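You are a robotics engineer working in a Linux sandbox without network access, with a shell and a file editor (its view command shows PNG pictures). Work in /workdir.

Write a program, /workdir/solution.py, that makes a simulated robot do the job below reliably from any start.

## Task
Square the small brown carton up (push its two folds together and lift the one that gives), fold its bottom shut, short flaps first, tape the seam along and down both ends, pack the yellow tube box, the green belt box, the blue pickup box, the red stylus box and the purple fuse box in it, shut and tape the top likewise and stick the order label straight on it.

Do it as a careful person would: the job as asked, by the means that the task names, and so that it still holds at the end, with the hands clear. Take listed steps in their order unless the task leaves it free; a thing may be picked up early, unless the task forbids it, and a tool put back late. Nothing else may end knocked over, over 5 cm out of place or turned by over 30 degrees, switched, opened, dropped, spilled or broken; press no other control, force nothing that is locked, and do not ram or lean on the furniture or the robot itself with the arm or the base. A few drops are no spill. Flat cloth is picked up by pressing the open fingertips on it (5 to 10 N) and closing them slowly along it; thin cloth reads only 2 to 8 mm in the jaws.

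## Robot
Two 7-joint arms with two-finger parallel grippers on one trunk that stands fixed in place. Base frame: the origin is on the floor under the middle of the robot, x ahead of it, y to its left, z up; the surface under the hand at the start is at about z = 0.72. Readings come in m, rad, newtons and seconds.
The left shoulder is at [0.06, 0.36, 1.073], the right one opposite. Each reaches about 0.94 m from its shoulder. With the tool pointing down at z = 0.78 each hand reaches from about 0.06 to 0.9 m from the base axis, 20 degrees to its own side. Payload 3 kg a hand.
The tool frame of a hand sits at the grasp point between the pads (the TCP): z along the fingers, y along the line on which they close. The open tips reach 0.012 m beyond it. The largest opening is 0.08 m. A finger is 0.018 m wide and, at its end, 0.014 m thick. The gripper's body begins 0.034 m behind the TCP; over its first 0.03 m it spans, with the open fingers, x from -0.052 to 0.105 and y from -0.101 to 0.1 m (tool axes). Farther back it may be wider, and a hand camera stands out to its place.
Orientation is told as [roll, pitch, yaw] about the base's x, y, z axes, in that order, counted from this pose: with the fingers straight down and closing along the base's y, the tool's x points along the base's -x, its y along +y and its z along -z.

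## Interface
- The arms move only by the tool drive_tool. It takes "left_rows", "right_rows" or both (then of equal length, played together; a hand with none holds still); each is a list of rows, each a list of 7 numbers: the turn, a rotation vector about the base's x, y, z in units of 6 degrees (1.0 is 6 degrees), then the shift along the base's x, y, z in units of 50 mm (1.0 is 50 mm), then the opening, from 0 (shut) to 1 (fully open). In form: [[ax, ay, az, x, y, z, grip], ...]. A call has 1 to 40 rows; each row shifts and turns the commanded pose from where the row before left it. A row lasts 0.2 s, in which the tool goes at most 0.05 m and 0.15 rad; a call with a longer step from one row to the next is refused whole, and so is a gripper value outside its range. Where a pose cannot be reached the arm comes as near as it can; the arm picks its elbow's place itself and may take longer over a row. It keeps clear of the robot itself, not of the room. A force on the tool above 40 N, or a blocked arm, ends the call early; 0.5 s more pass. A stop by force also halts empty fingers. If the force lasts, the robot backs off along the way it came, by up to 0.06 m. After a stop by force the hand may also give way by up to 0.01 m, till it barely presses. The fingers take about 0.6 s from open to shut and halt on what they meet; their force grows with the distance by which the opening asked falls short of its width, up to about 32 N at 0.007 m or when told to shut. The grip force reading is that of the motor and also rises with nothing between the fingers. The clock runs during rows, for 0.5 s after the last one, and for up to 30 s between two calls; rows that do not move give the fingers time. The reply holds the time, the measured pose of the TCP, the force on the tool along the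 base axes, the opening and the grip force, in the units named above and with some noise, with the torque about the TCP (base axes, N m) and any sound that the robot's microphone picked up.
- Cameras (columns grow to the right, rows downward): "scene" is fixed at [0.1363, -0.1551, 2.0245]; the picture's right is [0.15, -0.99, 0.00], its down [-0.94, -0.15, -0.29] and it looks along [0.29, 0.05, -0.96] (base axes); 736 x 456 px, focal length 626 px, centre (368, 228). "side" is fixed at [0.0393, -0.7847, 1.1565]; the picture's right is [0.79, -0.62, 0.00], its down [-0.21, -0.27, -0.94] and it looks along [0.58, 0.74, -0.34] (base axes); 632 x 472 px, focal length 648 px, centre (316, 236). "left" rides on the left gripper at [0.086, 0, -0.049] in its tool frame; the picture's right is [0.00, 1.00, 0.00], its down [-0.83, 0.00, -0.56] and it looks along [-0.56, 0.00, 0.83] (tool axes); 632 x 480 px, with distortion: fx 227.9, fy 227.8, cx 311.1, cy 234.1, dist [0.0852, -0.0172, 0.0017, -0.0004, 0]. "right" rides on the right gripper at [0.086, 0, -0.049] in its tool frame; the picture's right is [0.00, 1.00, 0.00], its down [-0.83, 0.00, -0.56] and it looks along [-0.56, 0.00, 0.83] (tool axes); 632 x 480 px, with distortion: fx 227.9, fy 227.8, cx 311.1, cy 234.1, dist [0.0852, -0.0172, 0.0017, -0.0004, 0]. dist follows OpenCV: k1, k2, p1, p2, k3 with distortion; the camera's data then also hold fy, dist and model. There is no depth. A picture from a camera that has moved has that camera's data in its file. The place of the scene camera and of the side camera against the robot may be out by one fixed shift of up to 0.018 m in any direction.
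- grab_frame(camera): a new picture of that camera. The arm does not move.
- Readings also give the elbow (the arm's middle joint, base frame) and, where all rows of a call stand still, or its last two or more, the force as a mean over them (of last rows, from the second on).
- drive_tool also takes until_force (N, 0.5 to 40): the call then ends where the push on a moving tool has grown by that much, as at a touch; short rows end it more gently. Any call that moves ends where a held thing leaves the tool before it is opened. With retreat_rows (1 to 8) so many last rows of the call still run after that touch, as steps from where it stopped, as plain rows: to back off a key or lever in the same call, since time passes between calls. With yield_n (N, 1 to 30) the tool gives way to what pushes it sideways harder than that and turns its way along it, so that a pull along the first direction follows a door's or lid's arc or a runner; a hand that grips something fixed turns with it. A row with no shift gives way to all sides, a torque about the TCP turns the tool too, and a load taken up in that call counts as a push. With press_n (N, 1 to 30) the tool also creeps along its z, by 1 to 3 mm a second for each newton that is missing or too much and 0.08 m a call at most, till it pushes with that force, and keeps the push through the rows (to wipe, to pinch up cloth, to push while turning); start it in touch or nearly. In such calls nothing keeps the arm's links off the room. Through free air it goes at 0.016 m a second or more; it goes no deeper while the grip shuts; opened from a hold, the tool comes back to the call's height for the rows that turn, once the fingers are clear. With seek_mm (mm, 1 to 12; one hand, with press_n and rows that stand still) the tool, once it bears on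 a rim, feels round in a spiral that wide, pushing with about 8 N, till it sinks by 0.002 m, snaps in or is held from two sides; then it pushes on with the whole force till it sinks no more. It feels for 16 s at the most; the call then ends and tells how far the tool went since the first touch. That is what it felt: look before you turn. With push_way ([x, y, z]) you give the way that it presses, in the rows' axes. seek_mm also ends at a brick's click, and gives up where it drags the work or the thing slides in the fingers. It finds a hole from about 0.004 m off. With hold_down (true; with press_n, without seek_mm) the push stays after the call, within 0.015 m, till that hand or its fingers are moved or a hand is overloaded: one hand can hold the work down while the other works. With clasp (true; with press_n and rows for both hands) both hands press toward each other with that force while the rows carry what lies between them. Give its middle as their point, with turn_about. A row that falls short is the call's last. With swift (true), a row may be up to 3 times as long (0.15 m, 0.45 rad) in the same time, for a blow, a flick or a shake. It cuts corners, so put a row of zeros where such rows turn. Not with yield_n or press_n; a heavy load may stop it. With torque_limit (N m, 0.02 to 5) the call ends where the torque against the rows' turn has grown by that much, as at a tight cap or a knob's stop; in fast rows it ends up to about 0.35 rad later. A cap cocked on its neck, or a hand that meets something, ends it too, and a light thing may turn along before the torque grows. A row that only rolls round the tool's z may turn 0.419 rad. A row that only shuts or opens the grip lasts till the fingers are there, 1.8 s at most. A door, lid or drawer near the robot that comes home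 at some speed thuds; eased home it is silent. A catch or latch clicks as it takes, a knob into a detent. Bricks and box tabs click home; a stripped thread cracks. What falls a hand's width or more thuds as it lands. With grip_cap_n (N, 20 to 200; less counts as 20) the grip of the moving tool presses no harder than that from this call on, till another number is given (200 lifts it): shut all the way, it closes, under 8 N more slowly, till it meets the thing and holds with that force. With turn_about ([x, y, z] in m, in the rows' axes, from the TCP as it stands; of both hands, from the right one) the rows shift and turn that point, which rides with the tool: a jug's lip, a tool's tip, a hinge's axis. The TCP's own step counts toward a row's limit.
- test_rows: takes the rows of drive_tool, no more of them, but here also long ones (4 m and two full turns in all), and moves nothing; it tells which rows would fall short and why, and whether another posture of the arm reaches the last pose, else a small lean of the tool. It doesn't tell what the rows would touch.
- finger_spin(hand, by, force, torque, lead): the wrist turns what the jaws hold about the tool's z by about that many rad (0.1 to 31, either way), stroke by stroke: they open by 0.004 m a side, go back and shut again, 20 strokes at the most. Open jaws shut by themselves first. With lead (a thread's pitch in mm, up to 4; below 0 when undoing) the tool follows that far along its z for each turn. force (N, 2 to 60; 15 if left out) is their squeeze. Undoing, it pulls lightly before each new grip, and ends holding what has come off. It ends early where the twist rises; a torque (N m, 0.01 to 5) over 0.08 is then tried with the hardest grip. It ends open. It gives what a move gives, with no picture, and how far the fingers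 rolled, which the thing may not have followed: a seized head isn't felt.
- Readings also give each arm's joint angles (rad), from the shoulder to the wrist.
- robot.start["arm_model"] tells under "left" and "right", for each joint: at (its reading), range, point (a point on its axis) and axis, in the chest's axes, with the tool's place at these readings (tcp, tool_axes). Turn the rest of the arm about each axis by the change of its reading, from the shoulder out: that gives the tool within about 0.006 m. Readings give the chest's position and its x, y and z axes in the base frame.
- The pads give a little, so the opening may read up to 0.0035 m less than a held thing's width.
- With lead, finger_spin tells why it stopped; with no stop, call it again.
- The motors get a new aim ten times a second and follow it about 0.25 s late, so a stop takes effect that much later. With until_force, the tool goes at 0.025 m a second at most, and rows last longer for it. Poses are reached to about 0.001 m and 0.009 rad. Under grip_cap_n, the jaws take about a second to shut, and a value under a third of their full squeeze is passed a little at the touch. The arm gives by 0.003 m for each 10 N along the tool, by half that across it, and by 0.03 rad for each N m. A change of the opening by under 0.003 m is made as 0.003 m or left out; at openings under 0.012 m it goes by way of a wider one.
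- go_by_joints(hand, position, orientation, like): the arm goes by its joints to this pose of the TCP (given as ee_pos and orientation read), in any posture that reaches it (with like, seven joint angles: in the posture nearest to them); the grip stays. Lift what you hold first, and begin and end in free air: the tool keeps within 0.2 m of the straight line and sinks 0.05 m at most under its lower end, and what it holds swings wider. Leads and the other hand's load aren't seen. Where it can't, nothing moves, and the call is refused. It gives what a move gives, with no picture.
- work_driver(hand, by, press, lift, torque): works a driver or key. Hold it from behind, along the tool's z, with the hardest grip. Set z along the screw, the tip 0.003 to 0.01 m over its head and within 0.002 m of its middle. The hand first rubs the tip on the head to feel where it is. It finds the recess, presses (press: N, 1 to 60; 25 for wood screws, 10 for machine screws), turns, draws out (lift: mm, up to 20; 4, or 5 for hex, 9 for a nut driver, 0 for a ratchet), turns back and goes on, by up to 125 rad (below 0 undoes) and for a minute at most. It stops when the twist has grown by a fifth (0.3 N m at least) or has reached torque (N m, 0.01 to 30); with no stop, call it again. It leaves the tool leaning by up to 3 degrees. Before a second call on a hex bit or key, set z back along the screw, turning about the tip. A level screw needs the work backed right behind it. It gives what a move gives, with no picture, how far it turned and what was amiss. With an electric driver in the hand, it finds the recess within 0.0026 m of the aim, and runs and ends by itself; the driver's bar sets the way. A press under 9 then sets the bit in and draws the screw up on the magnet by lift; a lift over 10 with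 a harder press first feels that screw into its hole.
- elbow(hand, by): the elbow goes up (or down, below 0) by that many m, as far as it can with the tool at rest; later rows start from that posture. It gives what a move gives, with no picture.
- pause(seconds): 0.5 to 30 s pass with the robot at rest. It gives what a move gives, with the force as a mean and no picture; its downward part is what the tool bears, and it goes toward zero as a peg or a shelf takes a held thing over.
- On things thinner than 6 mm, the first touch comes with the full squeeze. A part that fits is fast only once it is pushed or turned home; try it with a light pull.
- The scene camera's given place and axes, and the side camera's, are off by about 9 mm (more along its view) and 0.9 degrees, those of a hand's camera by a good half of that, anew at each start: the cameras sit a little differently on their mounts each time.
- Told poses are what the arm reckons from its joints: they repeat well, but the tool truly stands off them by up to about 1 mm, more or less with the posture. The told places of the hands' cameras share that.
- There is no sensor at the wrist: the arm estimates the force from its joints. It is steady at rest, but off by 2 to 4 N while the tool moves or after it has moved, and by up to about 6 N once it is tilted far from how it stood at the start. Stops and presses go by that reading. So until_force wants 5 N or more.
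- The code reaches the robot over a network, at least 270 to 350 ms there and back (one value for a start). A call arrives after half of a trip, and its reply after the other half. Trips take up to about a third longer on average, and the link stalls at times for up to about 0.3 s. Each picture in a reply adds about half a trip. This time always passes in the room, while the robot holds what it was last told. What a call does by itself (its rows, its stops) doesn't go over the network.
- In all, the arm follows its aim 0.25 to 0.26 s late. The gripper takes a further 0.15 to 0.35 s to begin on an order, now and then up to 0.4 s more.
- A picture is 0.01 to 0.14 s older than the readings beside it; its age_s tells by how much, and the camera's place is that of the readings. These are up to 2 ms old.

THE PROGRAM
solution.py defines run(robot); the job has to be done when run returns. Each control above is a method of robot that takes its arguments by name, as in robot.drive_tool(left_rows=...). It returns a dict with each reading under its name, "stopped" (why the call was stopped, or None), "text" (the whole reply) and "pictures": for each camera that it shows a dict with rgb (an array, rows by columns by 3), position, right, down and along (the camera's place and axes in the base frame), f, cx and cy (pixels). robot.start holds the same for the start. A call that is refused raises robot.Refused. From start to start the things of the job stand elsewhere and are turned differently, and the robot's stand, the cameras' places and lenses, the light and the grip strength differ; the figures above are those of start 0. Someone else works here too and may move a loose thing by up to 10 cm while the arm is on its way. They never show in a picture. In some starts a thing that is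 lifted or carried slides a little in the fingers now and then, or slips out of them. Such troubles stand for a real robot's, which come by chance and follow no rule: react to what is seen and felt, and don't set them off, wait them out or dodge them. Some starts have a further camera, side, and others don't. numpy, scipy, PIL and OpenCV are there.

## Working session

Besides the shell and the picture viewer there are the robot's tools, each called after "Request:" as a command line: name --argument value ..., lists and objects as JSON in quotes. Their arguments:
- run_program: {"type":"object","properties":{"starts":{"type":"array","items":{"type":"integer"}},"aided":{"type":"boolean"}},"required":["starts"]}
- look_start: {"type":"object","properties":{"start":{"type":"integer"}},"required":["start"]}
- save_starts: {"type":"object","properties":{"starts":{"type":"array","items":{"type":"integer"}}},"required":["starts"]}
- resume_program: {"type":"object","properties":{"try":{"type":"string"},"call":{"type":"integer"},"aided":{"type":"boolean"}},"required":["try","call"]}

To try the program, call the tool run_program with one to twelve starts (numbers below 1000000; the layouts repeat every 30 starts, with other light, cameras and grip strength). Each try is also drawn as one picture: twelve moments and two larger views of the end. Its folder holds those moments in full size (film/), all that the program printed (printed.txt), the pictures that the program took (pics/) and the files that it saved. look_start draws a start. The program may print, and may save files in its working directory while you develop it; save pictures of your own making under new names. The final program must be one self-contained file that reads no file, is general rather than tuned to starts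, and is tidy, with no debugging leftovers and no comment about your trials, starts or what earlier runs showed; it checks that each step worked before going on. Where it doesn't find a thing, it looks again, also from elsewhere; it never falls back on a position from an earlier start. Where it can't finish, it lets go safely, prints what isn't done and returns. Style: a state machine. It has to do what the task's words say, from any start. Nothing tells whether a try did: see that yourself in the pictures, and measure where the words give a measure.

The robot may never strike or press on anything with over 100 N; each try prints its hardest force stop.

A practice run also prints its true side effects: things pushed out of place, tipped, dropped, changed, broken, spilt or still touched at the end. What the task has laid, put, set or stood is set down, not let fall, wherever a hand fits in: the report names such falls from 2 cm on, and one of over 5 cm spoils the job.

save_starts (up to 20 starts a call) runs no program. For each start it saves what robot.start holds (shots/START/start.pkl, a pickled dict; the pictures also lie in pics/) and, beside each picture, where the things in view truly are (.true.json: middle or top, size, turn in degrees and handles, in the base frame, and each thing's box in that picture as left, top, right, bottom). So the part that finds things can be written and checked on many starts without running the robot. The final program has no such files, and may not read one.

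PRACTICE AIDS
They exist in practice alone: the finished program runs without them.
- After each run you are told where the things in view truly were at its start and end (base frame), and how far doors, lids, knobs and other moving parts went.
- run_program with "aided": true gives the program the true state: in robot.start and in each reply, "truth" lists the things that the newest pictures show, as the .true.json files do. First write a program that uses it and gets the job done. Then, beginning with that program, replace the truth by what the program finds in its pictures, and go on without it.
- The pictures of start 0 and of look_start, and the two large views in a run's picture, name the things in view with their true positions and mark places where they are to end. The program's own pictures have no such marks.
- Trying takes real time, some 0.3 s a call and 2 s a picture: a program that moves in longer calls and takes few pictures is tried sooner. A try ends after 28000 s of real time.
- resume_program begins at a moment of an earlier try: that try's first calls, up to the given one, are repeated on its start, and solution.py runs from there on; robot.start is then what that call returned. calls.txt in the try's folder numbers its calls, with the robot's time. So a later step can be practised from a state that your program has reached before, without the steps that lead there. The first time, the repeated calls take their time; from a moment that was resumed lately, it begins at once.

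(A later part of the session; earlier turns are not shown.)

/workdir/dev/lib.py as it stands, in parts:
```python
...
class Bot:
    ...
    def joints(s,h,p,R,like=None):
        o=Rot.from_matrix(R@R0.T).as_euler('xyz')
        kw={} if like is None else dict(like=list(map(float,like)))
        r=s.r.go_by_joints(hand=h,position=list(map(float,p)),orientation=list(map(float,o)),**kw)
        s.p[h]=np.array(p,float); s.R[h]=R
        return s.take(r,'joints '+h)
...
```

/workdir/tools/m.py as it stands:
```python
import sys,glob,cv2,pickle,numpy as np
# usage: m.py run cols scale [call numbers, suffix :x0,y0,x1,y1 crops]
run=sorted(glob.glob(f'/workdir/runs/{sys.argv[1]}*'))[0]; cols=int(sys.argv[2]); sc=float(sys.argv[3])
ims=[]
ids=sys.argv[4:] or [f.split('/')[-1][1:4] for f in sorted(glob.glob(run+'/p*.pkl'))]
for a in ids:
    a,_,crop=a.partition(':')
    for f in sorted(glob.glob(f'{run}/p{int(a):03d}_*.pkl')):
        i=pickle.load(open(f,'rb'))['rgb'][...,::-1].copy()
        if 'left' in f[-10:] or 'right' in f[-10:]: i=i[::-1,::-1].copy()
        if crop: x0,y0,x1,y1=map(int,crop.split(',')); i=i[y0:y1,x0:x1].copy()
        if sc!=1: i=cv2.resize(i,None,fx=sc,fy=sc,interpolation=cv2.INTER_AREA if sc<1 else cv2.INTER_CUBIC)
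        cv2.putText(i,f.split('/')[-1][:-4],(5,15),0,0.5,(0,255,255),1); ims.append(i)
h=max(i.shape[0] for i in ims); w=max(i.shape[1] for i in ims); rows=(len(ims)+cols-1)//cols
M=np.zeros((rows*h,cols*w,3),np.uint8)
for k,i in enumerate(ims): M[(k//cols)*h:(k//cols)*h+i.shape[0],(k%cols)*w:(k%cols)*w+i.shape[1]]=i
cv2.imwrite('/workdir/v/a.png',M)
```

Request:
resume_program --try "runs/010_start0" --call 7 --aided true

```text
start 0: the program ran to its end; ended at 32 s after 10 calls; force stops 0; side effects: sc carton back is still touched; picture: runs/011_start0/film.png
truly, at the start (base frame, m): small brown carton middle [0.528, -0.084, 0.732], turned -90.0 degrees; yellow tube box middle [0.679, 0.102, 0.747], turned -90.0 degrees; small brown carton inside top [0.491, -0.084, 0.801], turned -90.0 degrees; green belt box middle [0.599, 0.103, 0.741], turned -90.0 degrees; blue pickup box middle [0.514, 0.148, 0.747], turned -90.0 degrees; red stylus box middle [0.513, 0.068, 0.743], turned -90.0 degrees; purple fuse box middle [0.434, 0.104, 0.741], turned -90.0 degrees; order label middle [0.614, -0.41, 0.805], turned -90.0 degrees; small brown carton back wall middle [0.527, -0.219, 0.74], turned to 178.0 degrees (shut 90.0, open 0.0); small brown carton back top flap middle [0.604, -0.22, 0.74], turned to 0.0 degrees (shut 90.0, open 0.0); small brown carton right wall middle [0.527, -0.252, 0.734], turned to 2.0 degrees (shut 90.0, open 0.0); small brown carton right top flap middle [0.6, -0.252, 0.734], turned to -0.0 degrees (shut 90.0, open 0.0); packing job board middle [0.552, -0.202, 0.725], turned -90.0 degrees; small brown carton back bottom flap middle [0.449, -0.219, 0.74], turned to 0.0 degrees (shut 90.0, open 0.0); small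 brown carton right bottom flap middle [0.453, -0.251, 0.734], turned to -0.0 degrees (shut 90.0, open 0.0); label feeder middle [0.652, -0.41, 0.767], turned -90.0 degrees
truly, at the end (base frame, m): small brown carton middle [0.539, -0.148, 0.744], turned -94.0 degrees; yellow tube box middle [0.679, 0.102, 0.747], turned -90.0 degrees; green belt box middle [0.599, 0.103, 0.741], turned -90.0 degrees; blue pickup box middle [0.514, 0.148, 0.747], turned -90.0 degrees; red stylus box middle [0.513, 0.068, 0.743], turned -90.0 degrees; purple fuse box middle [0.434, 0.104, 0.741], turned -90.0 degrees; order label middle [0.614, -0.41, 0.805], turned -90.0 degrees; small brown carton left wall middle [0.548, -0.015, 0.792], turned to 111.3 degrees (shut 90.0, open 0.0); small brown carton left bottom flap middle [0.474, -0.01, 0.792], turned to 0.0 degrees (shut 90.0, open 0.0); small brown carton right wall middle [0.534, -0.216, 0.819], turned to 111.3 degrees (shut 90.0, open 0.0); small brown carton right bottom flap middle [0.461, -0.211, 0.819], turned to -0.0 degrees (shut 90.0, open 0.0); small brown carton left top flap middle [0.621, -0.019, 0.792], turned to 0.0 degrees (shut 90.0, open 0.0); small brown carton right top flap middle [0.608, -0.221, 0.819], turned to -0.0 degrees (shut 90.0, open 0.0); small brown carton back wall middle [0.543, -0.083, 0.866], turned to 68.7 degrees (shut 90.0, open 0.0); small brown carton back bottom flap middle [0.466, -0.077, 0.866], turned to 0.0 degrees (shut 90.0, open 0.0); packing job board middle [0.552, -0.202, 0.725], turned -90.0 degrees
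truly, parts that move: small brown carton back wall turns from 90 (shut) to 0 (open) degrees: 178 at the start, 45 to 178 on the way, 68.7 at the end; small brown carton back top flap turns from 90 (shut) to 0 (open) degrees: 0 at the start, 0 to 0 on the way, 0 at the end; small brown carton right wall turns from 90 (shut) to 0 (open) degrees: 2 at the start, 2 to 135 on the way, 111.3 at the end; small brown carton right top flap turns from 90 (shut) to 0 (open) degrees: -0 at the start, -0 to -0 on the way, -0 at the end; small brown carton back bottom flap turns from 90 (shut) to 0 (open) degrees: 0 at the start, 0 to 0 on the way, 0 at the end; small brown carton right bottom flap turns from 90 (shut) to 0 (open) degrees: -0 at the start, -0 to -0 on the way, -0 at the end; small brown carton left wall turns from 90 (shut) to 0 (open) degrees: 2 at the start, 2 to 135 on the way, 111.3 at the end; small brown carton left bottom flap turns from 90 (shut) to 0 (open) degrees: 0 at the start, 0 to 0 on the way, 0 at the end
None 
     l p=[0.5272, -0.036, 0.7883] e=[-0.8  0.6 -0.3] er=[0.2 0.1 0.1] F=[-0.06, 0.51, -0.72] T=[-0.14, -0.07, 0.12] w=0.0 gf=24.3
     r p=[0.5141, -0.243, 0.8961] e=[ 0.7 -0.1  8.7] er=[-1.3 -0.3 -0.2] F=[-2.1, -0.08, 19.26] T=[-0.85, 0.19, 0.07] w=0.0789 gf=0.1
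     A C[0.529, -0.179, 0.732] yaw-91.0 tilt0 bbf=0 btf=0 bw=89 lbf=0 ltf=0 lw=91 rbf=-0 rw=91
[2] both left+right rows=9 real=15.4 t=20.3 stop=None 
     l p=[0.5275, -0.0179, 0.8168] e=[-0.5  1.5 -0.2] er=[ 0.2 -0.   0.2] F=[0.42, 1.94, -1.75] T=[-0.07, 0.01, -0.22] w=0.0 gf=24.6
     r p=[0.5126, -0.1805, 0.8981] e=[-0.8  0.4  0.4] er=[-0.3  0.  -0.3] F=[0.89, 0.62, -0.97] T=[-0.15, -0.05, 0.07] w=0.08 gf=0.0
     A C[0.533, -0.158, 0.748] yaw-92.0 tilt8 bbf=0 btf=0 bw=60 lbf=0 ltf=0 lw=120 rbf=-0 rw=120
[3] pic side 
[4] both left+right rows=4 real=14.3 t=22.4 stop=None 
     l p=[0.5282, -0.0274, 0.8327] e=[ 0.2  2.8 -0.6] er=[ 0.1 -0.   0.2] F=[1.24, 5.58, -2.77] T=[-0.51, -0.03, -0.27] w=0.0 gf=24.6
     r p=[0.5129, -0.1665, 0.8997] e=[-0.5 -0.9  0.8] er=[-0.5  0.  -0.2] F=[-1.39, -2.51, 0.28] T=[-0.44, -0.23, -0.1] w=0.08 gf=0.1
     A C[0.538, -0.157, 0.767] yaw-94.0 tilt19 bbf=0 btf=0 bw=45 lbf=0 ltf=0 lw=135 rbf=-0 rw=135
[5] pic side 
[6] both left+right rows=9 real=22.6 t=25.6 stop=None 
     l p=[0.5277, -0.0094, 0.7769] e=[-0.3 -7.4 11.9] er=[ 2.4 -0.1 -0.1] F=[0.35, -12.46, 32.88] T=[1.7, 0.4, 0.35] w=0.0 gf=24.9
     r p=[0.5118, -0.1734, 0.8908] e=[-1.6  0.4  0.5] er=[-0.1 -0.1 -0.2] F=[1.03, 2.63, 0.32] T=[-0.31, -0.05, 0.16] w=0.08 gf=0.0
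     A C[0.538, -0.147, 0.732] yaw-94.0 tilt0 bbf=0 btf=0 bw=74 lbf=0 ltf=0 lw=106 rbf=-0 rw=106
[7] both left+right rows=8 real=20.3 t=28.0 stop=None 
     l p=[0.5295, 0.0029, 0.7631] e=[ 1.5  2.6 10.9] er=[-1.8 -0.5 -0.4] F=[-4.59, 8.17, 27.84] T=[-0.74, -0.01, 0.04] w=0.0 gf=24.7
     r p=[0.5117, -0.2154, 0.8778] e=[-1.7  1.5  0.5] er=[ 0.1 -0.2 -0.1] F=[0.69, 1.03, 0.34] T=[-0.25, -0.08, 0.09] w=0.08 gf=0.2
     A C[0.539, -0.147, 0.732] yaw-94.0 tilt0 bbf=0 bw=75 lbf=0 ltf=0 lw=105 rbf=-0 rtf=-0 rw=105
[8] pic side 
[9]  left+right rows=11 real=24.2 t=31.5 stop=None 
     l p=[0.529, 0.0329, 0.7551] e=[1.  2.6 2.9] er=[-1.   0.2  0.1] F=[2.19, 4.48, 8.59] T=[-0.58, 0.16, 0.24] w=0.0 gf=25.1
     r p=[0.512, -0.2753, 0.8778] e=[-1.4  1.6  0.5] er=[ 0.1 -0.2 -0.1] F=[0.9, 3.51, -1.54] T=[-0.28, -0.02, 0.1] w=0.08 gf=0.1
     A C[0.539, -0.147, 0.744] yaw-94.0 tilt7 bbf=0 bw=69 lbf=0 ltf=0 lw=111 rbf=-0 rtf=-0 rw=111
[10] pic side
```

```bash
cd /workdir; head -5 runs/011*/printed.txt | cut -c1-220; python3 tools/m.py 011 2 0.8
```

```text
[1] both left+right rows=8 real=16.1 t=17.7 stop=None 
     l p=[0.5272, -0.036, 0.7883] e=[-0.8  0.6 -0.3] er=[0.2 0.1 0.1] F=[-0.06, 0.51, -0.72] T=[-0.14, -0.07, 0.12] w=0.0 gf=24.3
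     r p=[0.5141, -0.243, 0.8961] e=[ 0.7 -0.1  8.7] er=[-1.3 -0.3 -0.2] F=[-2.1, -0.08, 19.26] T=[-0.85, 0.19, 0.07] w=0.0789 gf=0.1
     A C[0.529, -0.179, 0.732] yaw-91.0 tilt0 bbf=0 btf=0 bw=89 lbf=0 ltf=0 lw=91 rbf=-0 rw=91
[2] both left+right rows=9 real=15.4 t=20.3 stop=None 
```

View /workdir/v/a.png

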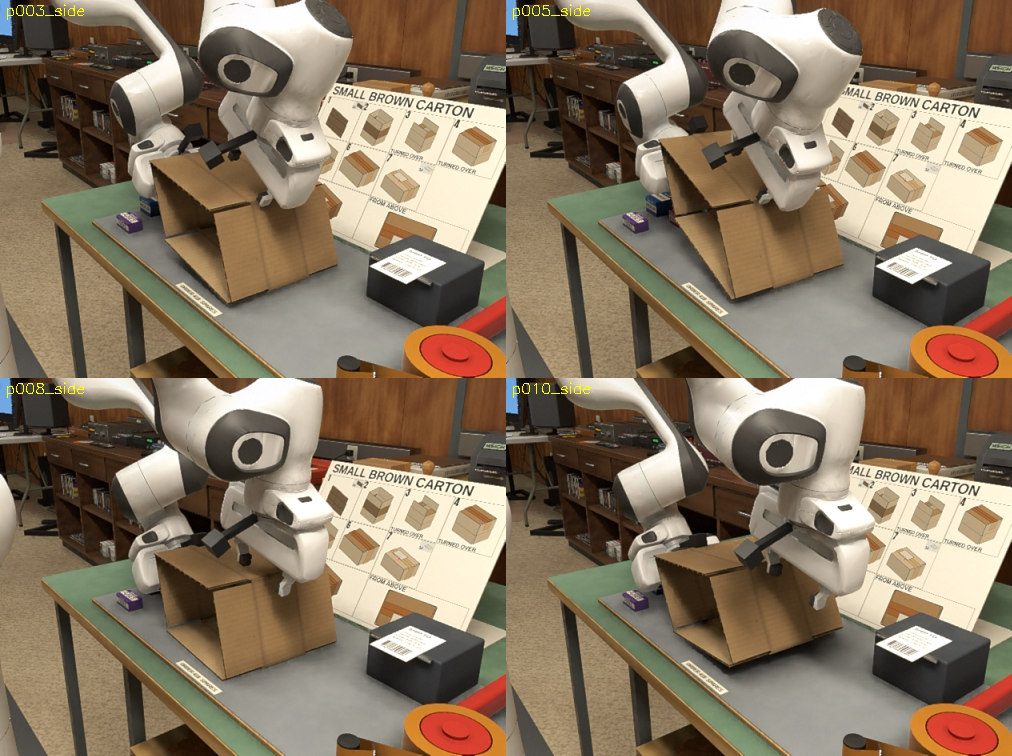

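```bash
cd /workdir; cat > dev/cam.py <<'E'
import json,pickle,glob,cv2,numpy as np
def load(f):
    if f.endswith('.pkl'): return pickle.load(open(f,'rb'))
    P=json.load(open(f[:-4]+'.json')); P['rgb']=cv2.imread(f)[...,::-1].copy(); return P
def pk(run,n): return load(glob.glob(f'/workdir/runs/{run}*/p{n:03d}_*.pkl')[0])
def KD(P): return np.array([[P['f'],0,P['cx']],[0,P.get('fy',P['f']),P['cy']],[0,0,1.]]),np.array(P.get('dist',[0]*5),float)
def Rc(P): return np.array([P['right'],P['down'],P['along']],float)
def proj(P,X):
    K,D=KD(P); c=(np.asarray(X,float).reshape(-1,3)-P['position'])@Rc(P).T
    x,y=c[:,0]/c[:,2],c[:,1]/c[:,2]; r=x*x+y*y; k=1+D[0]*r+D[1]*r*r+D[4]*r**3
    u=x*k+2*D[2]*x*y+D[3]*(r+2*x*x); v=y*k+D[2]*(r+2*y*y)+2*D[3]*x*y
    o=np.c_[u*K[0,0]+K[0,2],v*K[1,1]+K[1,2]]; o[(c[:,2]<0.005)|(r>4)]=-1e4; return o
def ray(P,uv):
    K,D=KD(P); n=cv2.undistortPoints(np.asarray(uv,float).reshape(-1,1,2),K,D).reshape(-1,2)
    return np.c_[n,np.ones(len(n))]@Rc(P)
def onz(P,uv,z):
    d=ray(P,uv); p=np.array(P['position']); return p+d*((z-p[2])/d[:,2])[:,None]
def ortho(P,x0,x1,y0,y1,z,res=0.0005,grid=0.01):
    xs=np.arange(x1,x0,-res); ys=np.arange(y1,y0,-res); G=np.stack(np.broadcast_arrays(xs[:,None],ys[None,:],z),-1)
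    uv=proj(P,G.reshape(-1,3)).reshape(len(xs),len(ys),2).astype(np.float32)
    im=cv2.remap(P['rgb'][...,::-1].copy(),uv[...,0],uv[...,1],cv2.INTER_CUBIC)
    if grid:
        o=im.copy()
        for x in np.arange(np.ceil(x0/grid)*grid,x1,grid):
            r=int(round((x1-x)/res)); cv2.line(o,(0,r),(len(ys),r),(255,255,0),1); cv2.putText(im,'%.2f'%x,(0,r),0,0.35,(255,255,255),1); cv2.putText(o,'%.2f'%x,(0,r),0,0.35,(255,255,255),1)
        for k,y in enumerate(np.arange(np.ceil(y0/grid)*grid,y1,grid)):
            c=int(round((y1-y)/res)); cv2.line(o,(c,0),(c,len(xs)),(255,255,0),1)
            for q in (im,o): cv2.putText(q,'%.2f'%y,(c-14,10+10*(k%2)),0,0.35,(255,255,255),1)
        im=cv2.addWeighted(im,0.75,o,0.25,0)
    return im
def hcat(ims,out='/workdir/v/a.png'):
    h=max(i.shape[0] for i in ims); cv2.imwrite(out,np.hstack([np.pad(i,((0,h-i.shape[0]),(0,4),(0,0))) for i in ims]))
E
cat > /tmp/t.py <<'E'
from cam import *
d='/workdir/runs/004_start0/pics/'
a=ortho(load(d+'007_right.png'),0.38,0.72,-0.62,-0.44,0.786,0.0004)
b=ortho(load(d+'009_right.png'),0.38,0.50,-0.58,-0.46,0.786,0.00015)
c=cv2.resize(load(d+'017_right.png')['rgb'][::-1,::-1,::-1][160:290,230:350],None,fx=5,fy=5,interpolation=cv2.INTER_CUBIC)
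hcat([a,b,c])
E
./k /tmp/t.py
```

```text
(no output)
```

View /workdir/v/a.png

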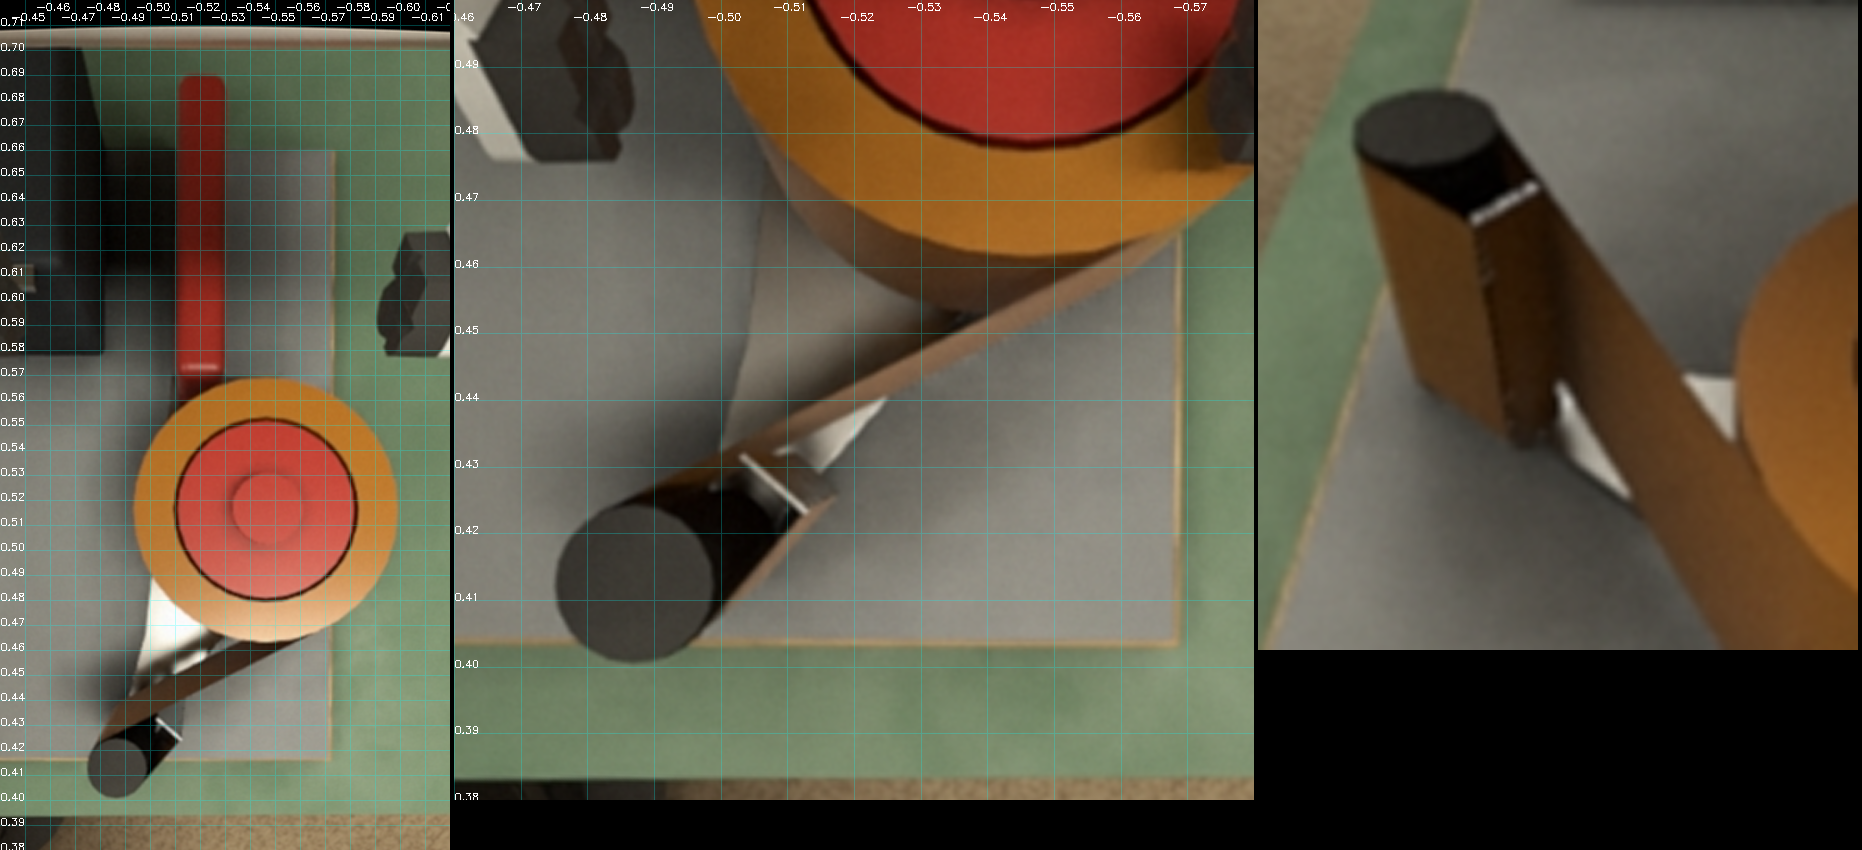

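```bash
cd /workdir; ls; ls runs; cat dev/lib.py; cat dev/mk.sh; cat tools/m.py; nproc; free -g
```

```text
dev
k
pics
runs
shots
solution.py
start0
tools
v
003_start0
004_start0
005_start0
006_start0
007_start0
008_start0
009_start0
010_start0
011_start0
import math, time
import numpy as np, cv2
from scipy.spatial.transform import Rotation as Rot, Slerp
R0=np.diag([-1.,1.,-1.])
X,Y,Z=np.eye(3)
def V(*a): return np.array(a,float)
def unit(v): v=np.asarray(v,float); return v/np.linalg.norm(v)
def rot(axis,deg): return Rot.from_rotvec(unit(axis)*math.radians(deg)).as_matrix()
def ori(roll=0,pitch=0,yaw=0): return Rot.from_euler('xyz',[roll,pitch,yaw],degrees=True).as_matrix()@R0
def axes(z,x):
    z=unit(z); x=unit(np.asarray(x,float)-z*np.dot(x,z)); return np.column_stack([x,np.cross(z,x),z])
def rotvec(R): return Rot.from_matrix(R).as_rotvec()
class Bot:
    def __init__(s,robot):
        s.r=robot; s.last=dict(robot.start); s.p={}; s.R={}; s.g={}; s.n=0; s.q=False
        s.sync()
        for h in ('left','right'):
            w=s.last[h+'_gripper_width']
            s.g[h]=0. if s.last[h+'_grasp_force']>5 else min(1,w/0.08)
    def pos(s,h): return np.array(s.last[h+'_ee_pos'])
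    def ori(s,h): return Rot.from_euler('xyz',s.last[h+'_orientation']).as_matrix()@R0
    def sync(s):
        for h in ('left','right'): s.p[h]=s.pos(h); s.R[h]=s.ori(h)
    def take(s,r,tag=''):
        s.last.update(r); s.n+=1
        extra=[l for l in r['text'].split('\n') if not any(l.startswith(k) for k in ('t:','stops so far','left_','right_','chest','left joints','right joints'))]
        msg=f"[{s.n}] {tag} t={r.get('t')} stop={r['stopped']} {extra if extra else ''}"
        for h in ('left','right'):
            if h+'_ee_pos' in r and (h in tag or 'both' in tag):
                msg+=f"\n     {h[0]} p={r[h+'_ee_pos']} e={np.round((s.pos(h)-s.p[h])*1000,1)} er={np.round(np.degrees(rotvec(s.ori(h)@s.R[h].T)),1)} F={r.get(h+'_mean force',r[h+'_wrist_force'])} T={r[h+'_ft_torque']} w={r[h+'_gripper_width']} gf={r[h+'_grasp_force']}"+(f" q={r[h+'_joint angles']}" if s.q else '')
        print(msg,flush=True)
        return r
    def move(s,left=None,right=None,v=0.2,w=0.7,hold=0,tag='',**kw):
        """waypoint lists [(p,R,g)], None keeps"""
        W={h:([x] if isinstance(x,tuple) else list(x)) for h,x in (('left',left),('right',right)) if x is not None}
        n=max(len(x) for x in W.values()); rows={h:[] for h in W}
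        for k in range(n):
            seg={}; m=1
            for h,x in W.items():
                p,R,g=(tuple(x[k])+(None,None))[:3] if k<len(x) else (None,None,None)
                p=s.p[h] if p is None else np.asarray(p,float); R=s.R[h] if R is None else R; g=s.g[h] if g is None else g
                d=p-s.p[h]; a=rotvec(R@s.R[h].T); seg[h]=(d,a,g)
                m=max(m,math.ceil(np.linalg.norm(d)/((v[k] if isinstance(v,list) else v)*0.2)-1e-6),math.ceil(np.linalg.norm(a)/(w*0.2)-1e-6))
                s.p[h],s.R[h],s.g[h]=p,R,g
            for h,(d,a,g) in seg.items():
                rows[h]+=[[*map(float,np.degrees(a)/6/m),*map(float,d/0.05/m),float(g)]]*m
        for h in W: rows[h]+=[[0,0,0,0,0,0,float(s.g[h])]]*hold
        N=len(next(iter(rows.values())))
        for i in range(0,N,40):
            t0=time.time()
            r=s.r.drive_tool(**{h+'_rows':x[i:i+40] for h,x in rows.items()},**kw)
            s.take(r,f"{tag} {'+'.join(W)} rows={len(rows[list(W)[0]][i:i+40])} real={time.time()-t0:.1f}")
            if r['stopped'] or 'out of reach' in r['text']:
                for h in W: s.p[h]=s.pos(h); s.R[h]=s.ori(h)
                break
        return r
    def joints(s,h,p,R,like=None):
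        o=Rot.from_matrix(R@R0.T).as_euler('xyz')
        kw={} if like is None else dict(like=list(map(float,like)))
        r=s.r.go_by_joints(hand=h,position=list(map(float,p)),orientation=list(map(float,o)),**kw)
        s.p[h]=np.array(p,float); s.R[h]=R
        return s.take(r,'joints '+h)
    def pic(s,cam,name=None):
        r=s.r.grab_frame(camera=cam); s.n+=1
        if 'truth' in r: s.last['truth']=r['truth']
        P=r['pictures'][cam]
        import pickle
        pickle.dump(dict(P,state={k:v for k,v in s.last.items() if k not in('pictures','arm_model')}),open(f'p{s.n:03d}_{cam}.pkl','wb'))
        print(f'[{s.n}] pic {cam} {name or ""}',flush=True)
        return P
    def truth(s,name):
        for t in s.last.get('truth',[]):
            if t['name']==name: return t
    def ang(s):
        T=s.last.get('truth',[]); o=[]
        for t in T:
            n=t['name']
            if n=='small brown carton': o.insert(0,f"C{t['centre']} yaw{t['yaw']} tilt{t['tilt']}")
            elif 'now' in t: o.append(''.join(w[0] for w in n.split()[3:])+f"={t['now']:.0f}")
        print('     A',' '.join(sorted(o)))
    def theta(s):
        for t in s.last.get('truth',[]):
            if t['name'].endswith(('right wall','left wall')): return t['now']
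            if t['name'].endswith('back wall'): return 180-t['now']
    def show(s,*keys):
        for t in s.last.get('truth',[]):
            if any(k in t['name'] for k in keys):
                print('     T',{k:v for k,v in t.items() if k not in ('box','moves','shut_open','handles')})
CAM_P=V(0.086,0,-0.049); CAM_A=V(-0.5635,0,0.8261); CAM_D=V(-0.8261,0,-0.5635)
def view(target,along,down,dist):
    """tool pose whose camera looks at target"""
    a=unit(along); d=unit(np.asarray(down,float)-a*np.dot(down,a))
    Cw=np.column_stack([np.cross(d,a),d,a]); Ct=np.column_stack([np.cross(CAM_D,CAM_A),CAM_D,CAM_A])
    R=Rot.from_matrix(Cw@Ct.T).as_matrix()
    return np.asarray(target)-a*dist-R@CAM_P,R
#!/bin/bash
cd /workdir; cat dev/lib.py - > solution.py
import sys,glob,cv2,pickle,numpy as np
# usage: m.py run cols scale [call numbers, suffix :x0,y0,x1,y1 crops]
run=sorted(glob.glob(f'/workdir/runs/{sys.argv[1]}*'))[0]; cols=int(sys.argv[2]); sc=float(sys.argv[3])
ims=[]
ids=sys.argv[4:] or [f.split('/')[-1][1:4] for f in sorted(glob.glob(run+'/p*.pkl'))]
for a in ids:
    a,_,crop=a.partition(':')
    for f in sorted(glob.glob(f'{run}/p{int(a):03d}_*.pkl')):
        i=pickle.load(open(f,'rb'))['rgb'][...,::-1].copy()
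        if 'left' in f[-10:] or 'right' in f[-10:]: i=i[::-1,::-1].copy()
        if crop: x0,y0,x1,y1=map(int,crop.split(',')); i=i[y0:y1,x0:x1].copy()
        if sc!=1: i=cv2.resize(i,None,fx=sc,fy=sc,interpolation=cv2.INTER_AREA if sc<1 else cv2.INTER_CUBIC)
        cv2.putText(i,f.split('/')[-1][:-4],(5,15),0,0.5,(0,255,255),1); ims.append(i)
h=max(i.shape[0] for i in ims); w=max(i.shape[1] for i in ims); rows=(len(ims)+cols-1)//cols
M=np.zeros((rows*h,cols*w,3),np.uint8)
for k,i in enumerate(ims): M[(k//cols)*h:(k//cols)*h+i.shape[0],(k%cols)*w:(k%cols)*w+i.shape[1]]=i
cv2.imwrite('/workdir/v/a.png',M)
2
               total        used        free      shared  buff/cache   available
Mem:               3           0           3           0           0           3
Swap:              0           0           0
```

```bash
cd /workdir; cat dev/kin.py; cat dev/cam.py; cat shots/0/pics/000_scene.true.json | head -c 5000
```

```text
import pickle, sys
sys.path.insert(0,'/workdir/dev')
from lib import *
AM=pickle.load(open('/workdir/shots/0/start.pkl','rb'))['arm_model']
CH=V(0,0,1.0731)
def rodr(a,t):
    K=np.array([[0,-a[2],a[1]],[a[2],0,-a[0]],[-a[1],a[0],0]]); return np.eye(3)+math.sin(t)*K+(1-math.cos(t))*K@K
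class Arm:
    def __init__(s,h):
        m=AM[h]; s.h=h; s.at=np.array(m['at']); s.P=np.array(m['point'])+CH; s.A=np.array([unit(a) for a in m['axis']])
        s.tcp=np.array(m['tcp'])+CH; s.R=Rot.from_matrix(np.array(m['tool_axes']).T).as_matrix(); s.rng=np.array(m['range'])
    def fk(s,q):
        R=np.eye(3); t=np.zeros(3); P=[];A=[]
        for i in range(7):
            P.append(R@s.P[i]+t); A.append(R@s.A[i])
            Ri=rodr(s.A[i],q[i]-s.at[i]); t=t+R@(s.P[i]-Ri@s.P[i]); R=R@Ri
        return R@s.tcp+t,R@s.R,np.array(P),np.array(A)
    def ik(s,p,R,q,it=60,k=0.15):
        q=np.array(q,float); mid=s.rng.mean(1); half=(s.rng[:,1]-s.rng[:,0])/2
        for n in range(it):
            pc,Rc,P,A=s.fk(q); e=np.r_[p-pc,0.3*rotvec(R@Rc.T)]
            J=np.vstack([np.cross(A,pc-P).T,0.3*A.T])
            Ji=J.T@np.linalg.inv(J@J.T+1e-4*np.eye(6))
            u=(q-mid)/half; g=-(u**5)*2-0.3*V(0,0,q[2],0,0,0,0)*0.3
            dq=Ji@e+(np.eye(7)-Ji@J)@g*(k if n<it-8 else 0)
            dq*=min(1,0.2/(np.abs(dq).max()+1e-9))
            q=np.clip(q+dq,s.rng[:,0],s.rng[:,1])
        pc,Rc,P,A=s.fk(q)
        return q,np.linalg.norm(p-pc)+0.3*np.linalg.norm(rotvec(R@Rc.T))
    def margin(s,q): 
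        m=np.minimum(q-s.rng[:,0],s.rng[:,1]-q); return m.min(),int(m.argmin())+1
    def path(s,W,q=None,it=14):
        q=s.at.copy() if q is None else q; out=[]
        p0,R0_,_,_=s.fk(q)
        for p,R in W:
            a=rotvec(R@R0_.T); n=max(1,math.ceil(max(np.linalg.norm(p-p0)/0.06,np.linalg.norm(a)/0.3))); worst=0; wm=(9,0)
            for k in range(1,n+1):
                q,e=s.ik(p0+(p-p0)*k/n,Rot.from_rotvec(a*k/n).as_matrix()@R0_,q,it); worst=max(worst,e); wm=min(wm,s.margin(q))
            out.append((q,worst,wm)); p0,R0_=p,R
        return out
ARM={h:Arm(h) for h in ('left','right')}
def rep(h,W,q=None):
    o=ARM[h].path(W,q)
    for (p,R),(q,e,m) in zip(W,o):
        print(h[0],np.round(p,3),'z',np.round(R[:,2],2),'x',np.round(R[:,0],2),'err %.3f marg %.2f j%d'%(e,*m),'q',np.round(q,2))
    return o[-1][0]
import json,pickle,glob,cv2,numpy as np
def load(f):
    if f.endswith('.pkl'): return pickle.load(open(f,'rb'))
    P=json.load(open(f[:-4]+'.json')); P['rgb']=cv2.imread(f)[...,::-1].copy(); return P
def pk(run,n): return load(glob.glob(f'/workdir/runs/{run}*/p{n:03d}_*.pkl')[0])
def KD(P): return np.array([[P['f'],0,P['cx']],[0,P.get('fy',P['f']),P['cy']],[0,0,1.]]),np.array(P.get('dist',[0]*5),float)
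def Rc(P): return np.array([P['right'],P['down'],P['along']],float)
def proj(P,X):
    K,D=KD(P); c=(np.asarray(X,float).reshape(-1,3)-P['position'])@Rc(P).T
    x,y=c[:,0]/c[:,2],c[:,1]/c[:,2]; r=x*x+y*y; k=1+D[0]*r+D[1]*r*r+D[4]*r**3
    u=x*k+2*D[2]*x*y+D[3]*(r+2*x*x); v=y*k+D[2]*(r+2*y*y)+2*D[3]*x*y
    o=np.c_[u*K[0,0]+K[0,2],v*K[1,1]+K[1,2]]; o[(c[:,2]<0.005)|(r>4)]=-1e4; return o
def ray(P,uv):
    K,D=KD(P); n=cv2.undistortPoints(np.asarray(uv,float).reshape(-1,1,2),K,D).reshape(-1,2)
    return np.c_[n,np.ones(len(n))]@Rc(P)
def onz(P,uv,z):
    d=ray(P,uv); p=np.array(P['position']); return p+d*((z-p[2])/d[:,2])[:,None]
def ortho(P,x0,x1,y0,y1,z,res=0.0005,grid=0.01):
    xs=np.arange(x1,x0,-res); ys=np.arange(y1,y0,-res); G=np.stack(np.broadcast_arrays(xs[:,None],ys[None,:],z),-1)
    uv=proj(P,G.reshape(-1,3)).reshape(len(xs),len(ys),2).astype(np.float32)
    im=cv2.remap(P['rgb'][...,::-1].copy(),uv[...,0],uv[...,1],cv2.INTER_CUBIC)
    if grid:
        o=im.copy()
        for x in np.arange(np.ceil(x0/grid)*grid,x1,grid):
            r=int(round((x1-x)/res)); cv2.line(o,(0,r),(len(ys),r),(255,255,0),1); cv2.putText(im,'%.2f'%x,(0,r),0,0.35,(255,255,255),1); cv2.putText(o,'%.2f'%x,(0,r),0,0.35,(255,255,255),1)
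        for k,y in enumerate(np.arange(np.ceil(y0/grid)*grid,y1,grid)):
            c=int(round((y1-y)/res)); cv2.line(o,(c,0),(c,len(xs)),(255,255,0),1)
            for q in (im,o): cv2.putText(q,'%.2f'%y,(c-14,10+10*(k%2)),0,0.35,(255,255,255),1)
        im=cv2.addWeighted(im,0.75,o,0.25,0)
    return im
def hcat(ims,out='/workdir/v/a.png'):
    h=max(i.shape[0] for i in ims); cv2.imwrite(out,np.hstack([np.pad(i,((0,h-i.shape[0]),(0,4),(0,0))) for i in ims]))
{"time_s": 0.0, "things": [{"name": "small brown carton", "centre": [0.528, -0.084, 0.732], "size": [0.2, 0.086, 0.004], "yaw": -90.0, "tilt": 0, "foot_top_z": [0.73, 0.733]}, {"name": "yellow tube box", "centre": [0.679, 0.102, 0.747], "size": [0.085, 0.034, 0.034], "yaw": -90.0, "tilt": 0, "foot_top_z": [0.73, 0.764], "box": [264, 141, 306, 166]}, {"name": "small brown carton inside", "top": [0.491, -0.084, 0.801], "size": [0.188, 0.123], "yaw": -90.0}, {"name": "green belt box", "centre": [0.599, 0.103, 0.741], "size": [0.075, 0.045, 0.022], "yaw": -90.0, "tilt": 0, "foot_top_z": [0.73, 0.752], "box": [259, 174, 298, 202]}, {"name": "blue pickup box", "centre": [0.514, 0.148, 0.747], "size": [0.048, 0.048, 0.034], "yaw": -90.0, "tilt": 0, "foot_top_z": [0.73, 0.764], "box": [235, 206, 264, 235]}, {"name": "red stylus box", "centre": [0.513, 0.068, 0.743], "size": [0.036, 0.03, 0.026], "yaw": -90.0, "tilt": 0, "foot_top_z": [0.73, 0.756], "box": [276, 217, 297, 236]}, {"name": "purple fuse box", "centre": [0.434, 0.104, 0.741], "size": [0.055, 0.03, 0.022], "yaw": -90.0, "tilt": 0, "foot_top_z": [0.73, 0.752], "box": [248, 250, 277, 270]}, {"name": "order label", "centre": [0.614, -0.41, 0.805], "size": [0.06, 0.09, 0.0], "yaw": -90.0, "tilt": 0, "foot_top_z": [0.804, 0.806], "box": [504, 186, 537, 230]}, {"name":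 "small brown carton back wall", "centre": [0.527, -0.219, 0.74], "moves": "turns", "axis": [-1.0, 0.01, 0.0], "pivot": [0.526, -0.319, 0.738], "now": 178.0, "shut_open": [90.0, 0.0], "box": [370, 215, 419, 261]}, {"name": "small brown carton back top flap", "centre": [0.604, -0.22, 0.74], "handles": [[0.63, -0.22, 0.74]], "moves": "turns", "axis": [0.01, 1.0, 0.0], "pivot": [0.57, -0.219, 0.74], "now": 0.0, "shut_open": [90.0, 0.0], "box": [379, 186, 468, 228]}, {"name": "small brown carton right wall", "centre": [0.527, -0.252, 0.734], "moves": "turns", "axis": [-1.0, 0.01, 0.0], "pivot": [0.527, -0.184, 0.733], "now": 2.0, "shut_open": [90.0, 0.0]}, {"name": "small brown carton right top flap", "centre": [0.6, -0.252, 0.734], "handles": [[0.626, -0.252, 0.734]], "moves": "turns", "axis": [-0.01, -1.0, 0.03], "pivot": [0.566, -0.252, 0.734], "now": -0.0, "shut_open": [90.0, 0.0]}, {"name": "packing job board", "centre": [0.552, -0.202, 0.725], "size": [0.78, 0.33, 0.01], "yaw": -90.0, "tilt": 0, "foot_top_z": [0.72, 0.73], "box": [220, 136, 597, 318]}, {"name": "small brown carton back bottom flap", "centre": [0.449, -0.219, 0.74], "handles": [[0.423, -0.251, 0.74]], "moves": "turns", "axis": [-0.01, -1.0, 0.0], "pivot": [0.484, -0.219, 0.74], "now": 0.0, "shut_open": [90.0, 0.0], "box": [367, 254, 460, 300]}, {"name": "small brown carton right bottom flap", "centre": [0.453, -0.251, 0.734], "handles": [[0.427, -0.23, 0.733]], "moves": "turns", "axis": [0.01, 1.0, -0.03], "pivot": [0.487, -0.252, 0.734], "now": -0.0, "shut_open": [90.0, 0.0]}, {"name": "label feeder", "centre": [0.652, -0.41, 0.767], "size": [0.12, 0.118, 0.075], "yaw": -90.0, "tilt": 0, "foot_top_z": [0.73, 0.805], "box": [502, 163, 552, 227]}]}
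```

View /workdir/start0/pics/000_scene.png

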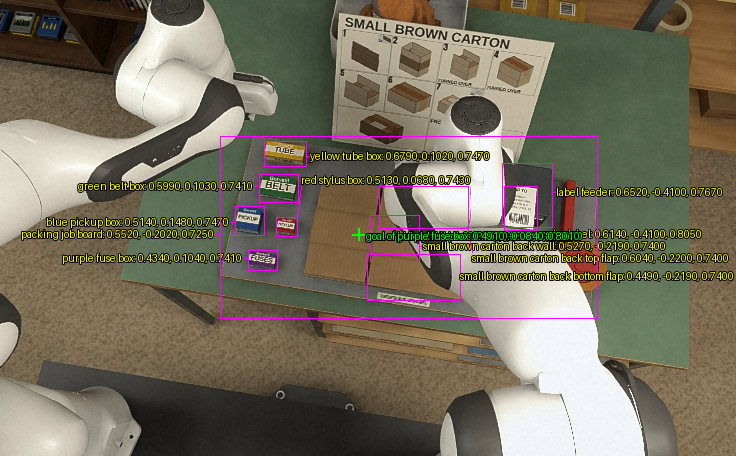

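```bash
cd /workdir; for r in runs/*; do echo $r $(ls $r/*.pkl 2>/dev/null | wc -l) $(ls $r); done; cat solution.py | sed -n '/^def run/,$p'; cat runs/010_start0/calls.txt | head -30; ls runs/010_start0/
```

```text
runs/003_start0 0 calls.txt film film.png pics printed.txt solution.py
runs/004_start0 0 calls.txt film film.png pics printed.txt solution.py
runs/005_start0 6 calls.txt film film.png p002_right.pkl p004_right.pkl p007_side.pkl p008_right.pkl p012_side.pkl p013_right.pkl pics printed.txt solution.py
runs/006_start0 2 calls.txt film film.png p007_side.pkl p008_right.pkl pics printed.txt solution.py
runs/007_start0 4 calls.txt film film.png p002_right.pkl p004_right.pkl p005_left.pkl p007_right.pkl pics printed.txt solution.py
runs/008_start0 1 calls.txt film film.png p002_side.pkl pics printed.txt solution.py
runs/009_start0 5 calls.txt film film.png p004_side.pkl p007_side.pkl p009_side.pkl p010_scene.pkl p012_side.pkl pics printed.txt solution.py
runs/010_start0 4 calls.txt film film.png p002_side.pkl p007_side.pkl p009_side.pkl p010_scene.pkl pics printed.txt solution.py
runs/011_start0 4 calls.txt film film.png p003_side.pkl p005_side.pkl p008_side.pkl p010_side.pkl pics printed.txt solution.py
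def run(robot):
    b=Bot(robot); b.g['left']=0; b.g['right']=1
    tl=V(0.009,0,0.012); tr=V(0,-0.04,0.012)
    b.p['left']=b.p['left']-V(0.0021,0.0049,-0.0004); b.p['right']=b.p['right']-V(0.0002,-0.0016,0.0026)
    b.R['left']=rot(X,-38)@ori(yaw=90); b.R['right']=ori(roll=12)
    def corners(ph,be,sh):
        H=V(0,-0.279+sh,0.7335); ph=math.radians(ph); be=math.radians(be)
        return H+0.2*V(0,math.cos(be),math.sin(be)),H+0.135*V(0,-math.cos(ph),math.sin(ph))
    l0,r0=corners(72,3,0); el=b.p['left']+b.R['left']@tl-l0; er=b.p['right']+b.R['right']@tr-r0
    def at(ph,be,sh,a,r,rel=0):
        l,q=corners(ph,be,sh); Rl=rot(X,-a)@ori(yaw=90); Rr=ori(roll=r)
        return (l+el-Rl@tl+V(0,rel,0),Rl,0),(q+er-Rr@tr-V(0,rel,0),Rr,1)
    def go(W,v=0.06):
        W=[at(*w) for w in W]; b.move(left=[w[0] for w in W],right=[w[1] for w in W],v=v,w=0.4,tag=f'both',hold=2); b.ang()
    go([(72,10,0.02,42,18),(74,16,0.04,50,24)])
    go([(82,22,0.06,60,30),(90,26,0.07,66,34)]); b.pic('side')
    go([(98,32,0.07,74,40)]); b.pic('side')
    go([(94,20,0.07,68,30),(90,10,0.07,62,20)]); 
    go([(85,6,0.07,52,14),(70,5,0.07,45,12)]);  b.pic('side')
    b.move(right=[(b.p['right']+V(0,-0.06,0.0),)],left=[(b.p['left']+V(0,0.03,0.0),)],v=0.04,hold=3); b.ang(); b.pic('side')
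1 4.7 s drive_tool
2 5.0 s grab_frame
3 7.0 s drive_tool
4 10.3 s drive_tool
5 12.7 s drive_tool
6 14.8 s drive_tool
7 15.1 s grab_frame
8 18.3 s drive_tool
9 18.6 s grab_frame
10 22.6 s pause
11 23.0 s grab_frame
calls.txt
film
film.png
p002_side.pkl
p007_side.pkl
p009_side.pkl
p010_scene.pkl
pics
printed.txt
solution.py
```

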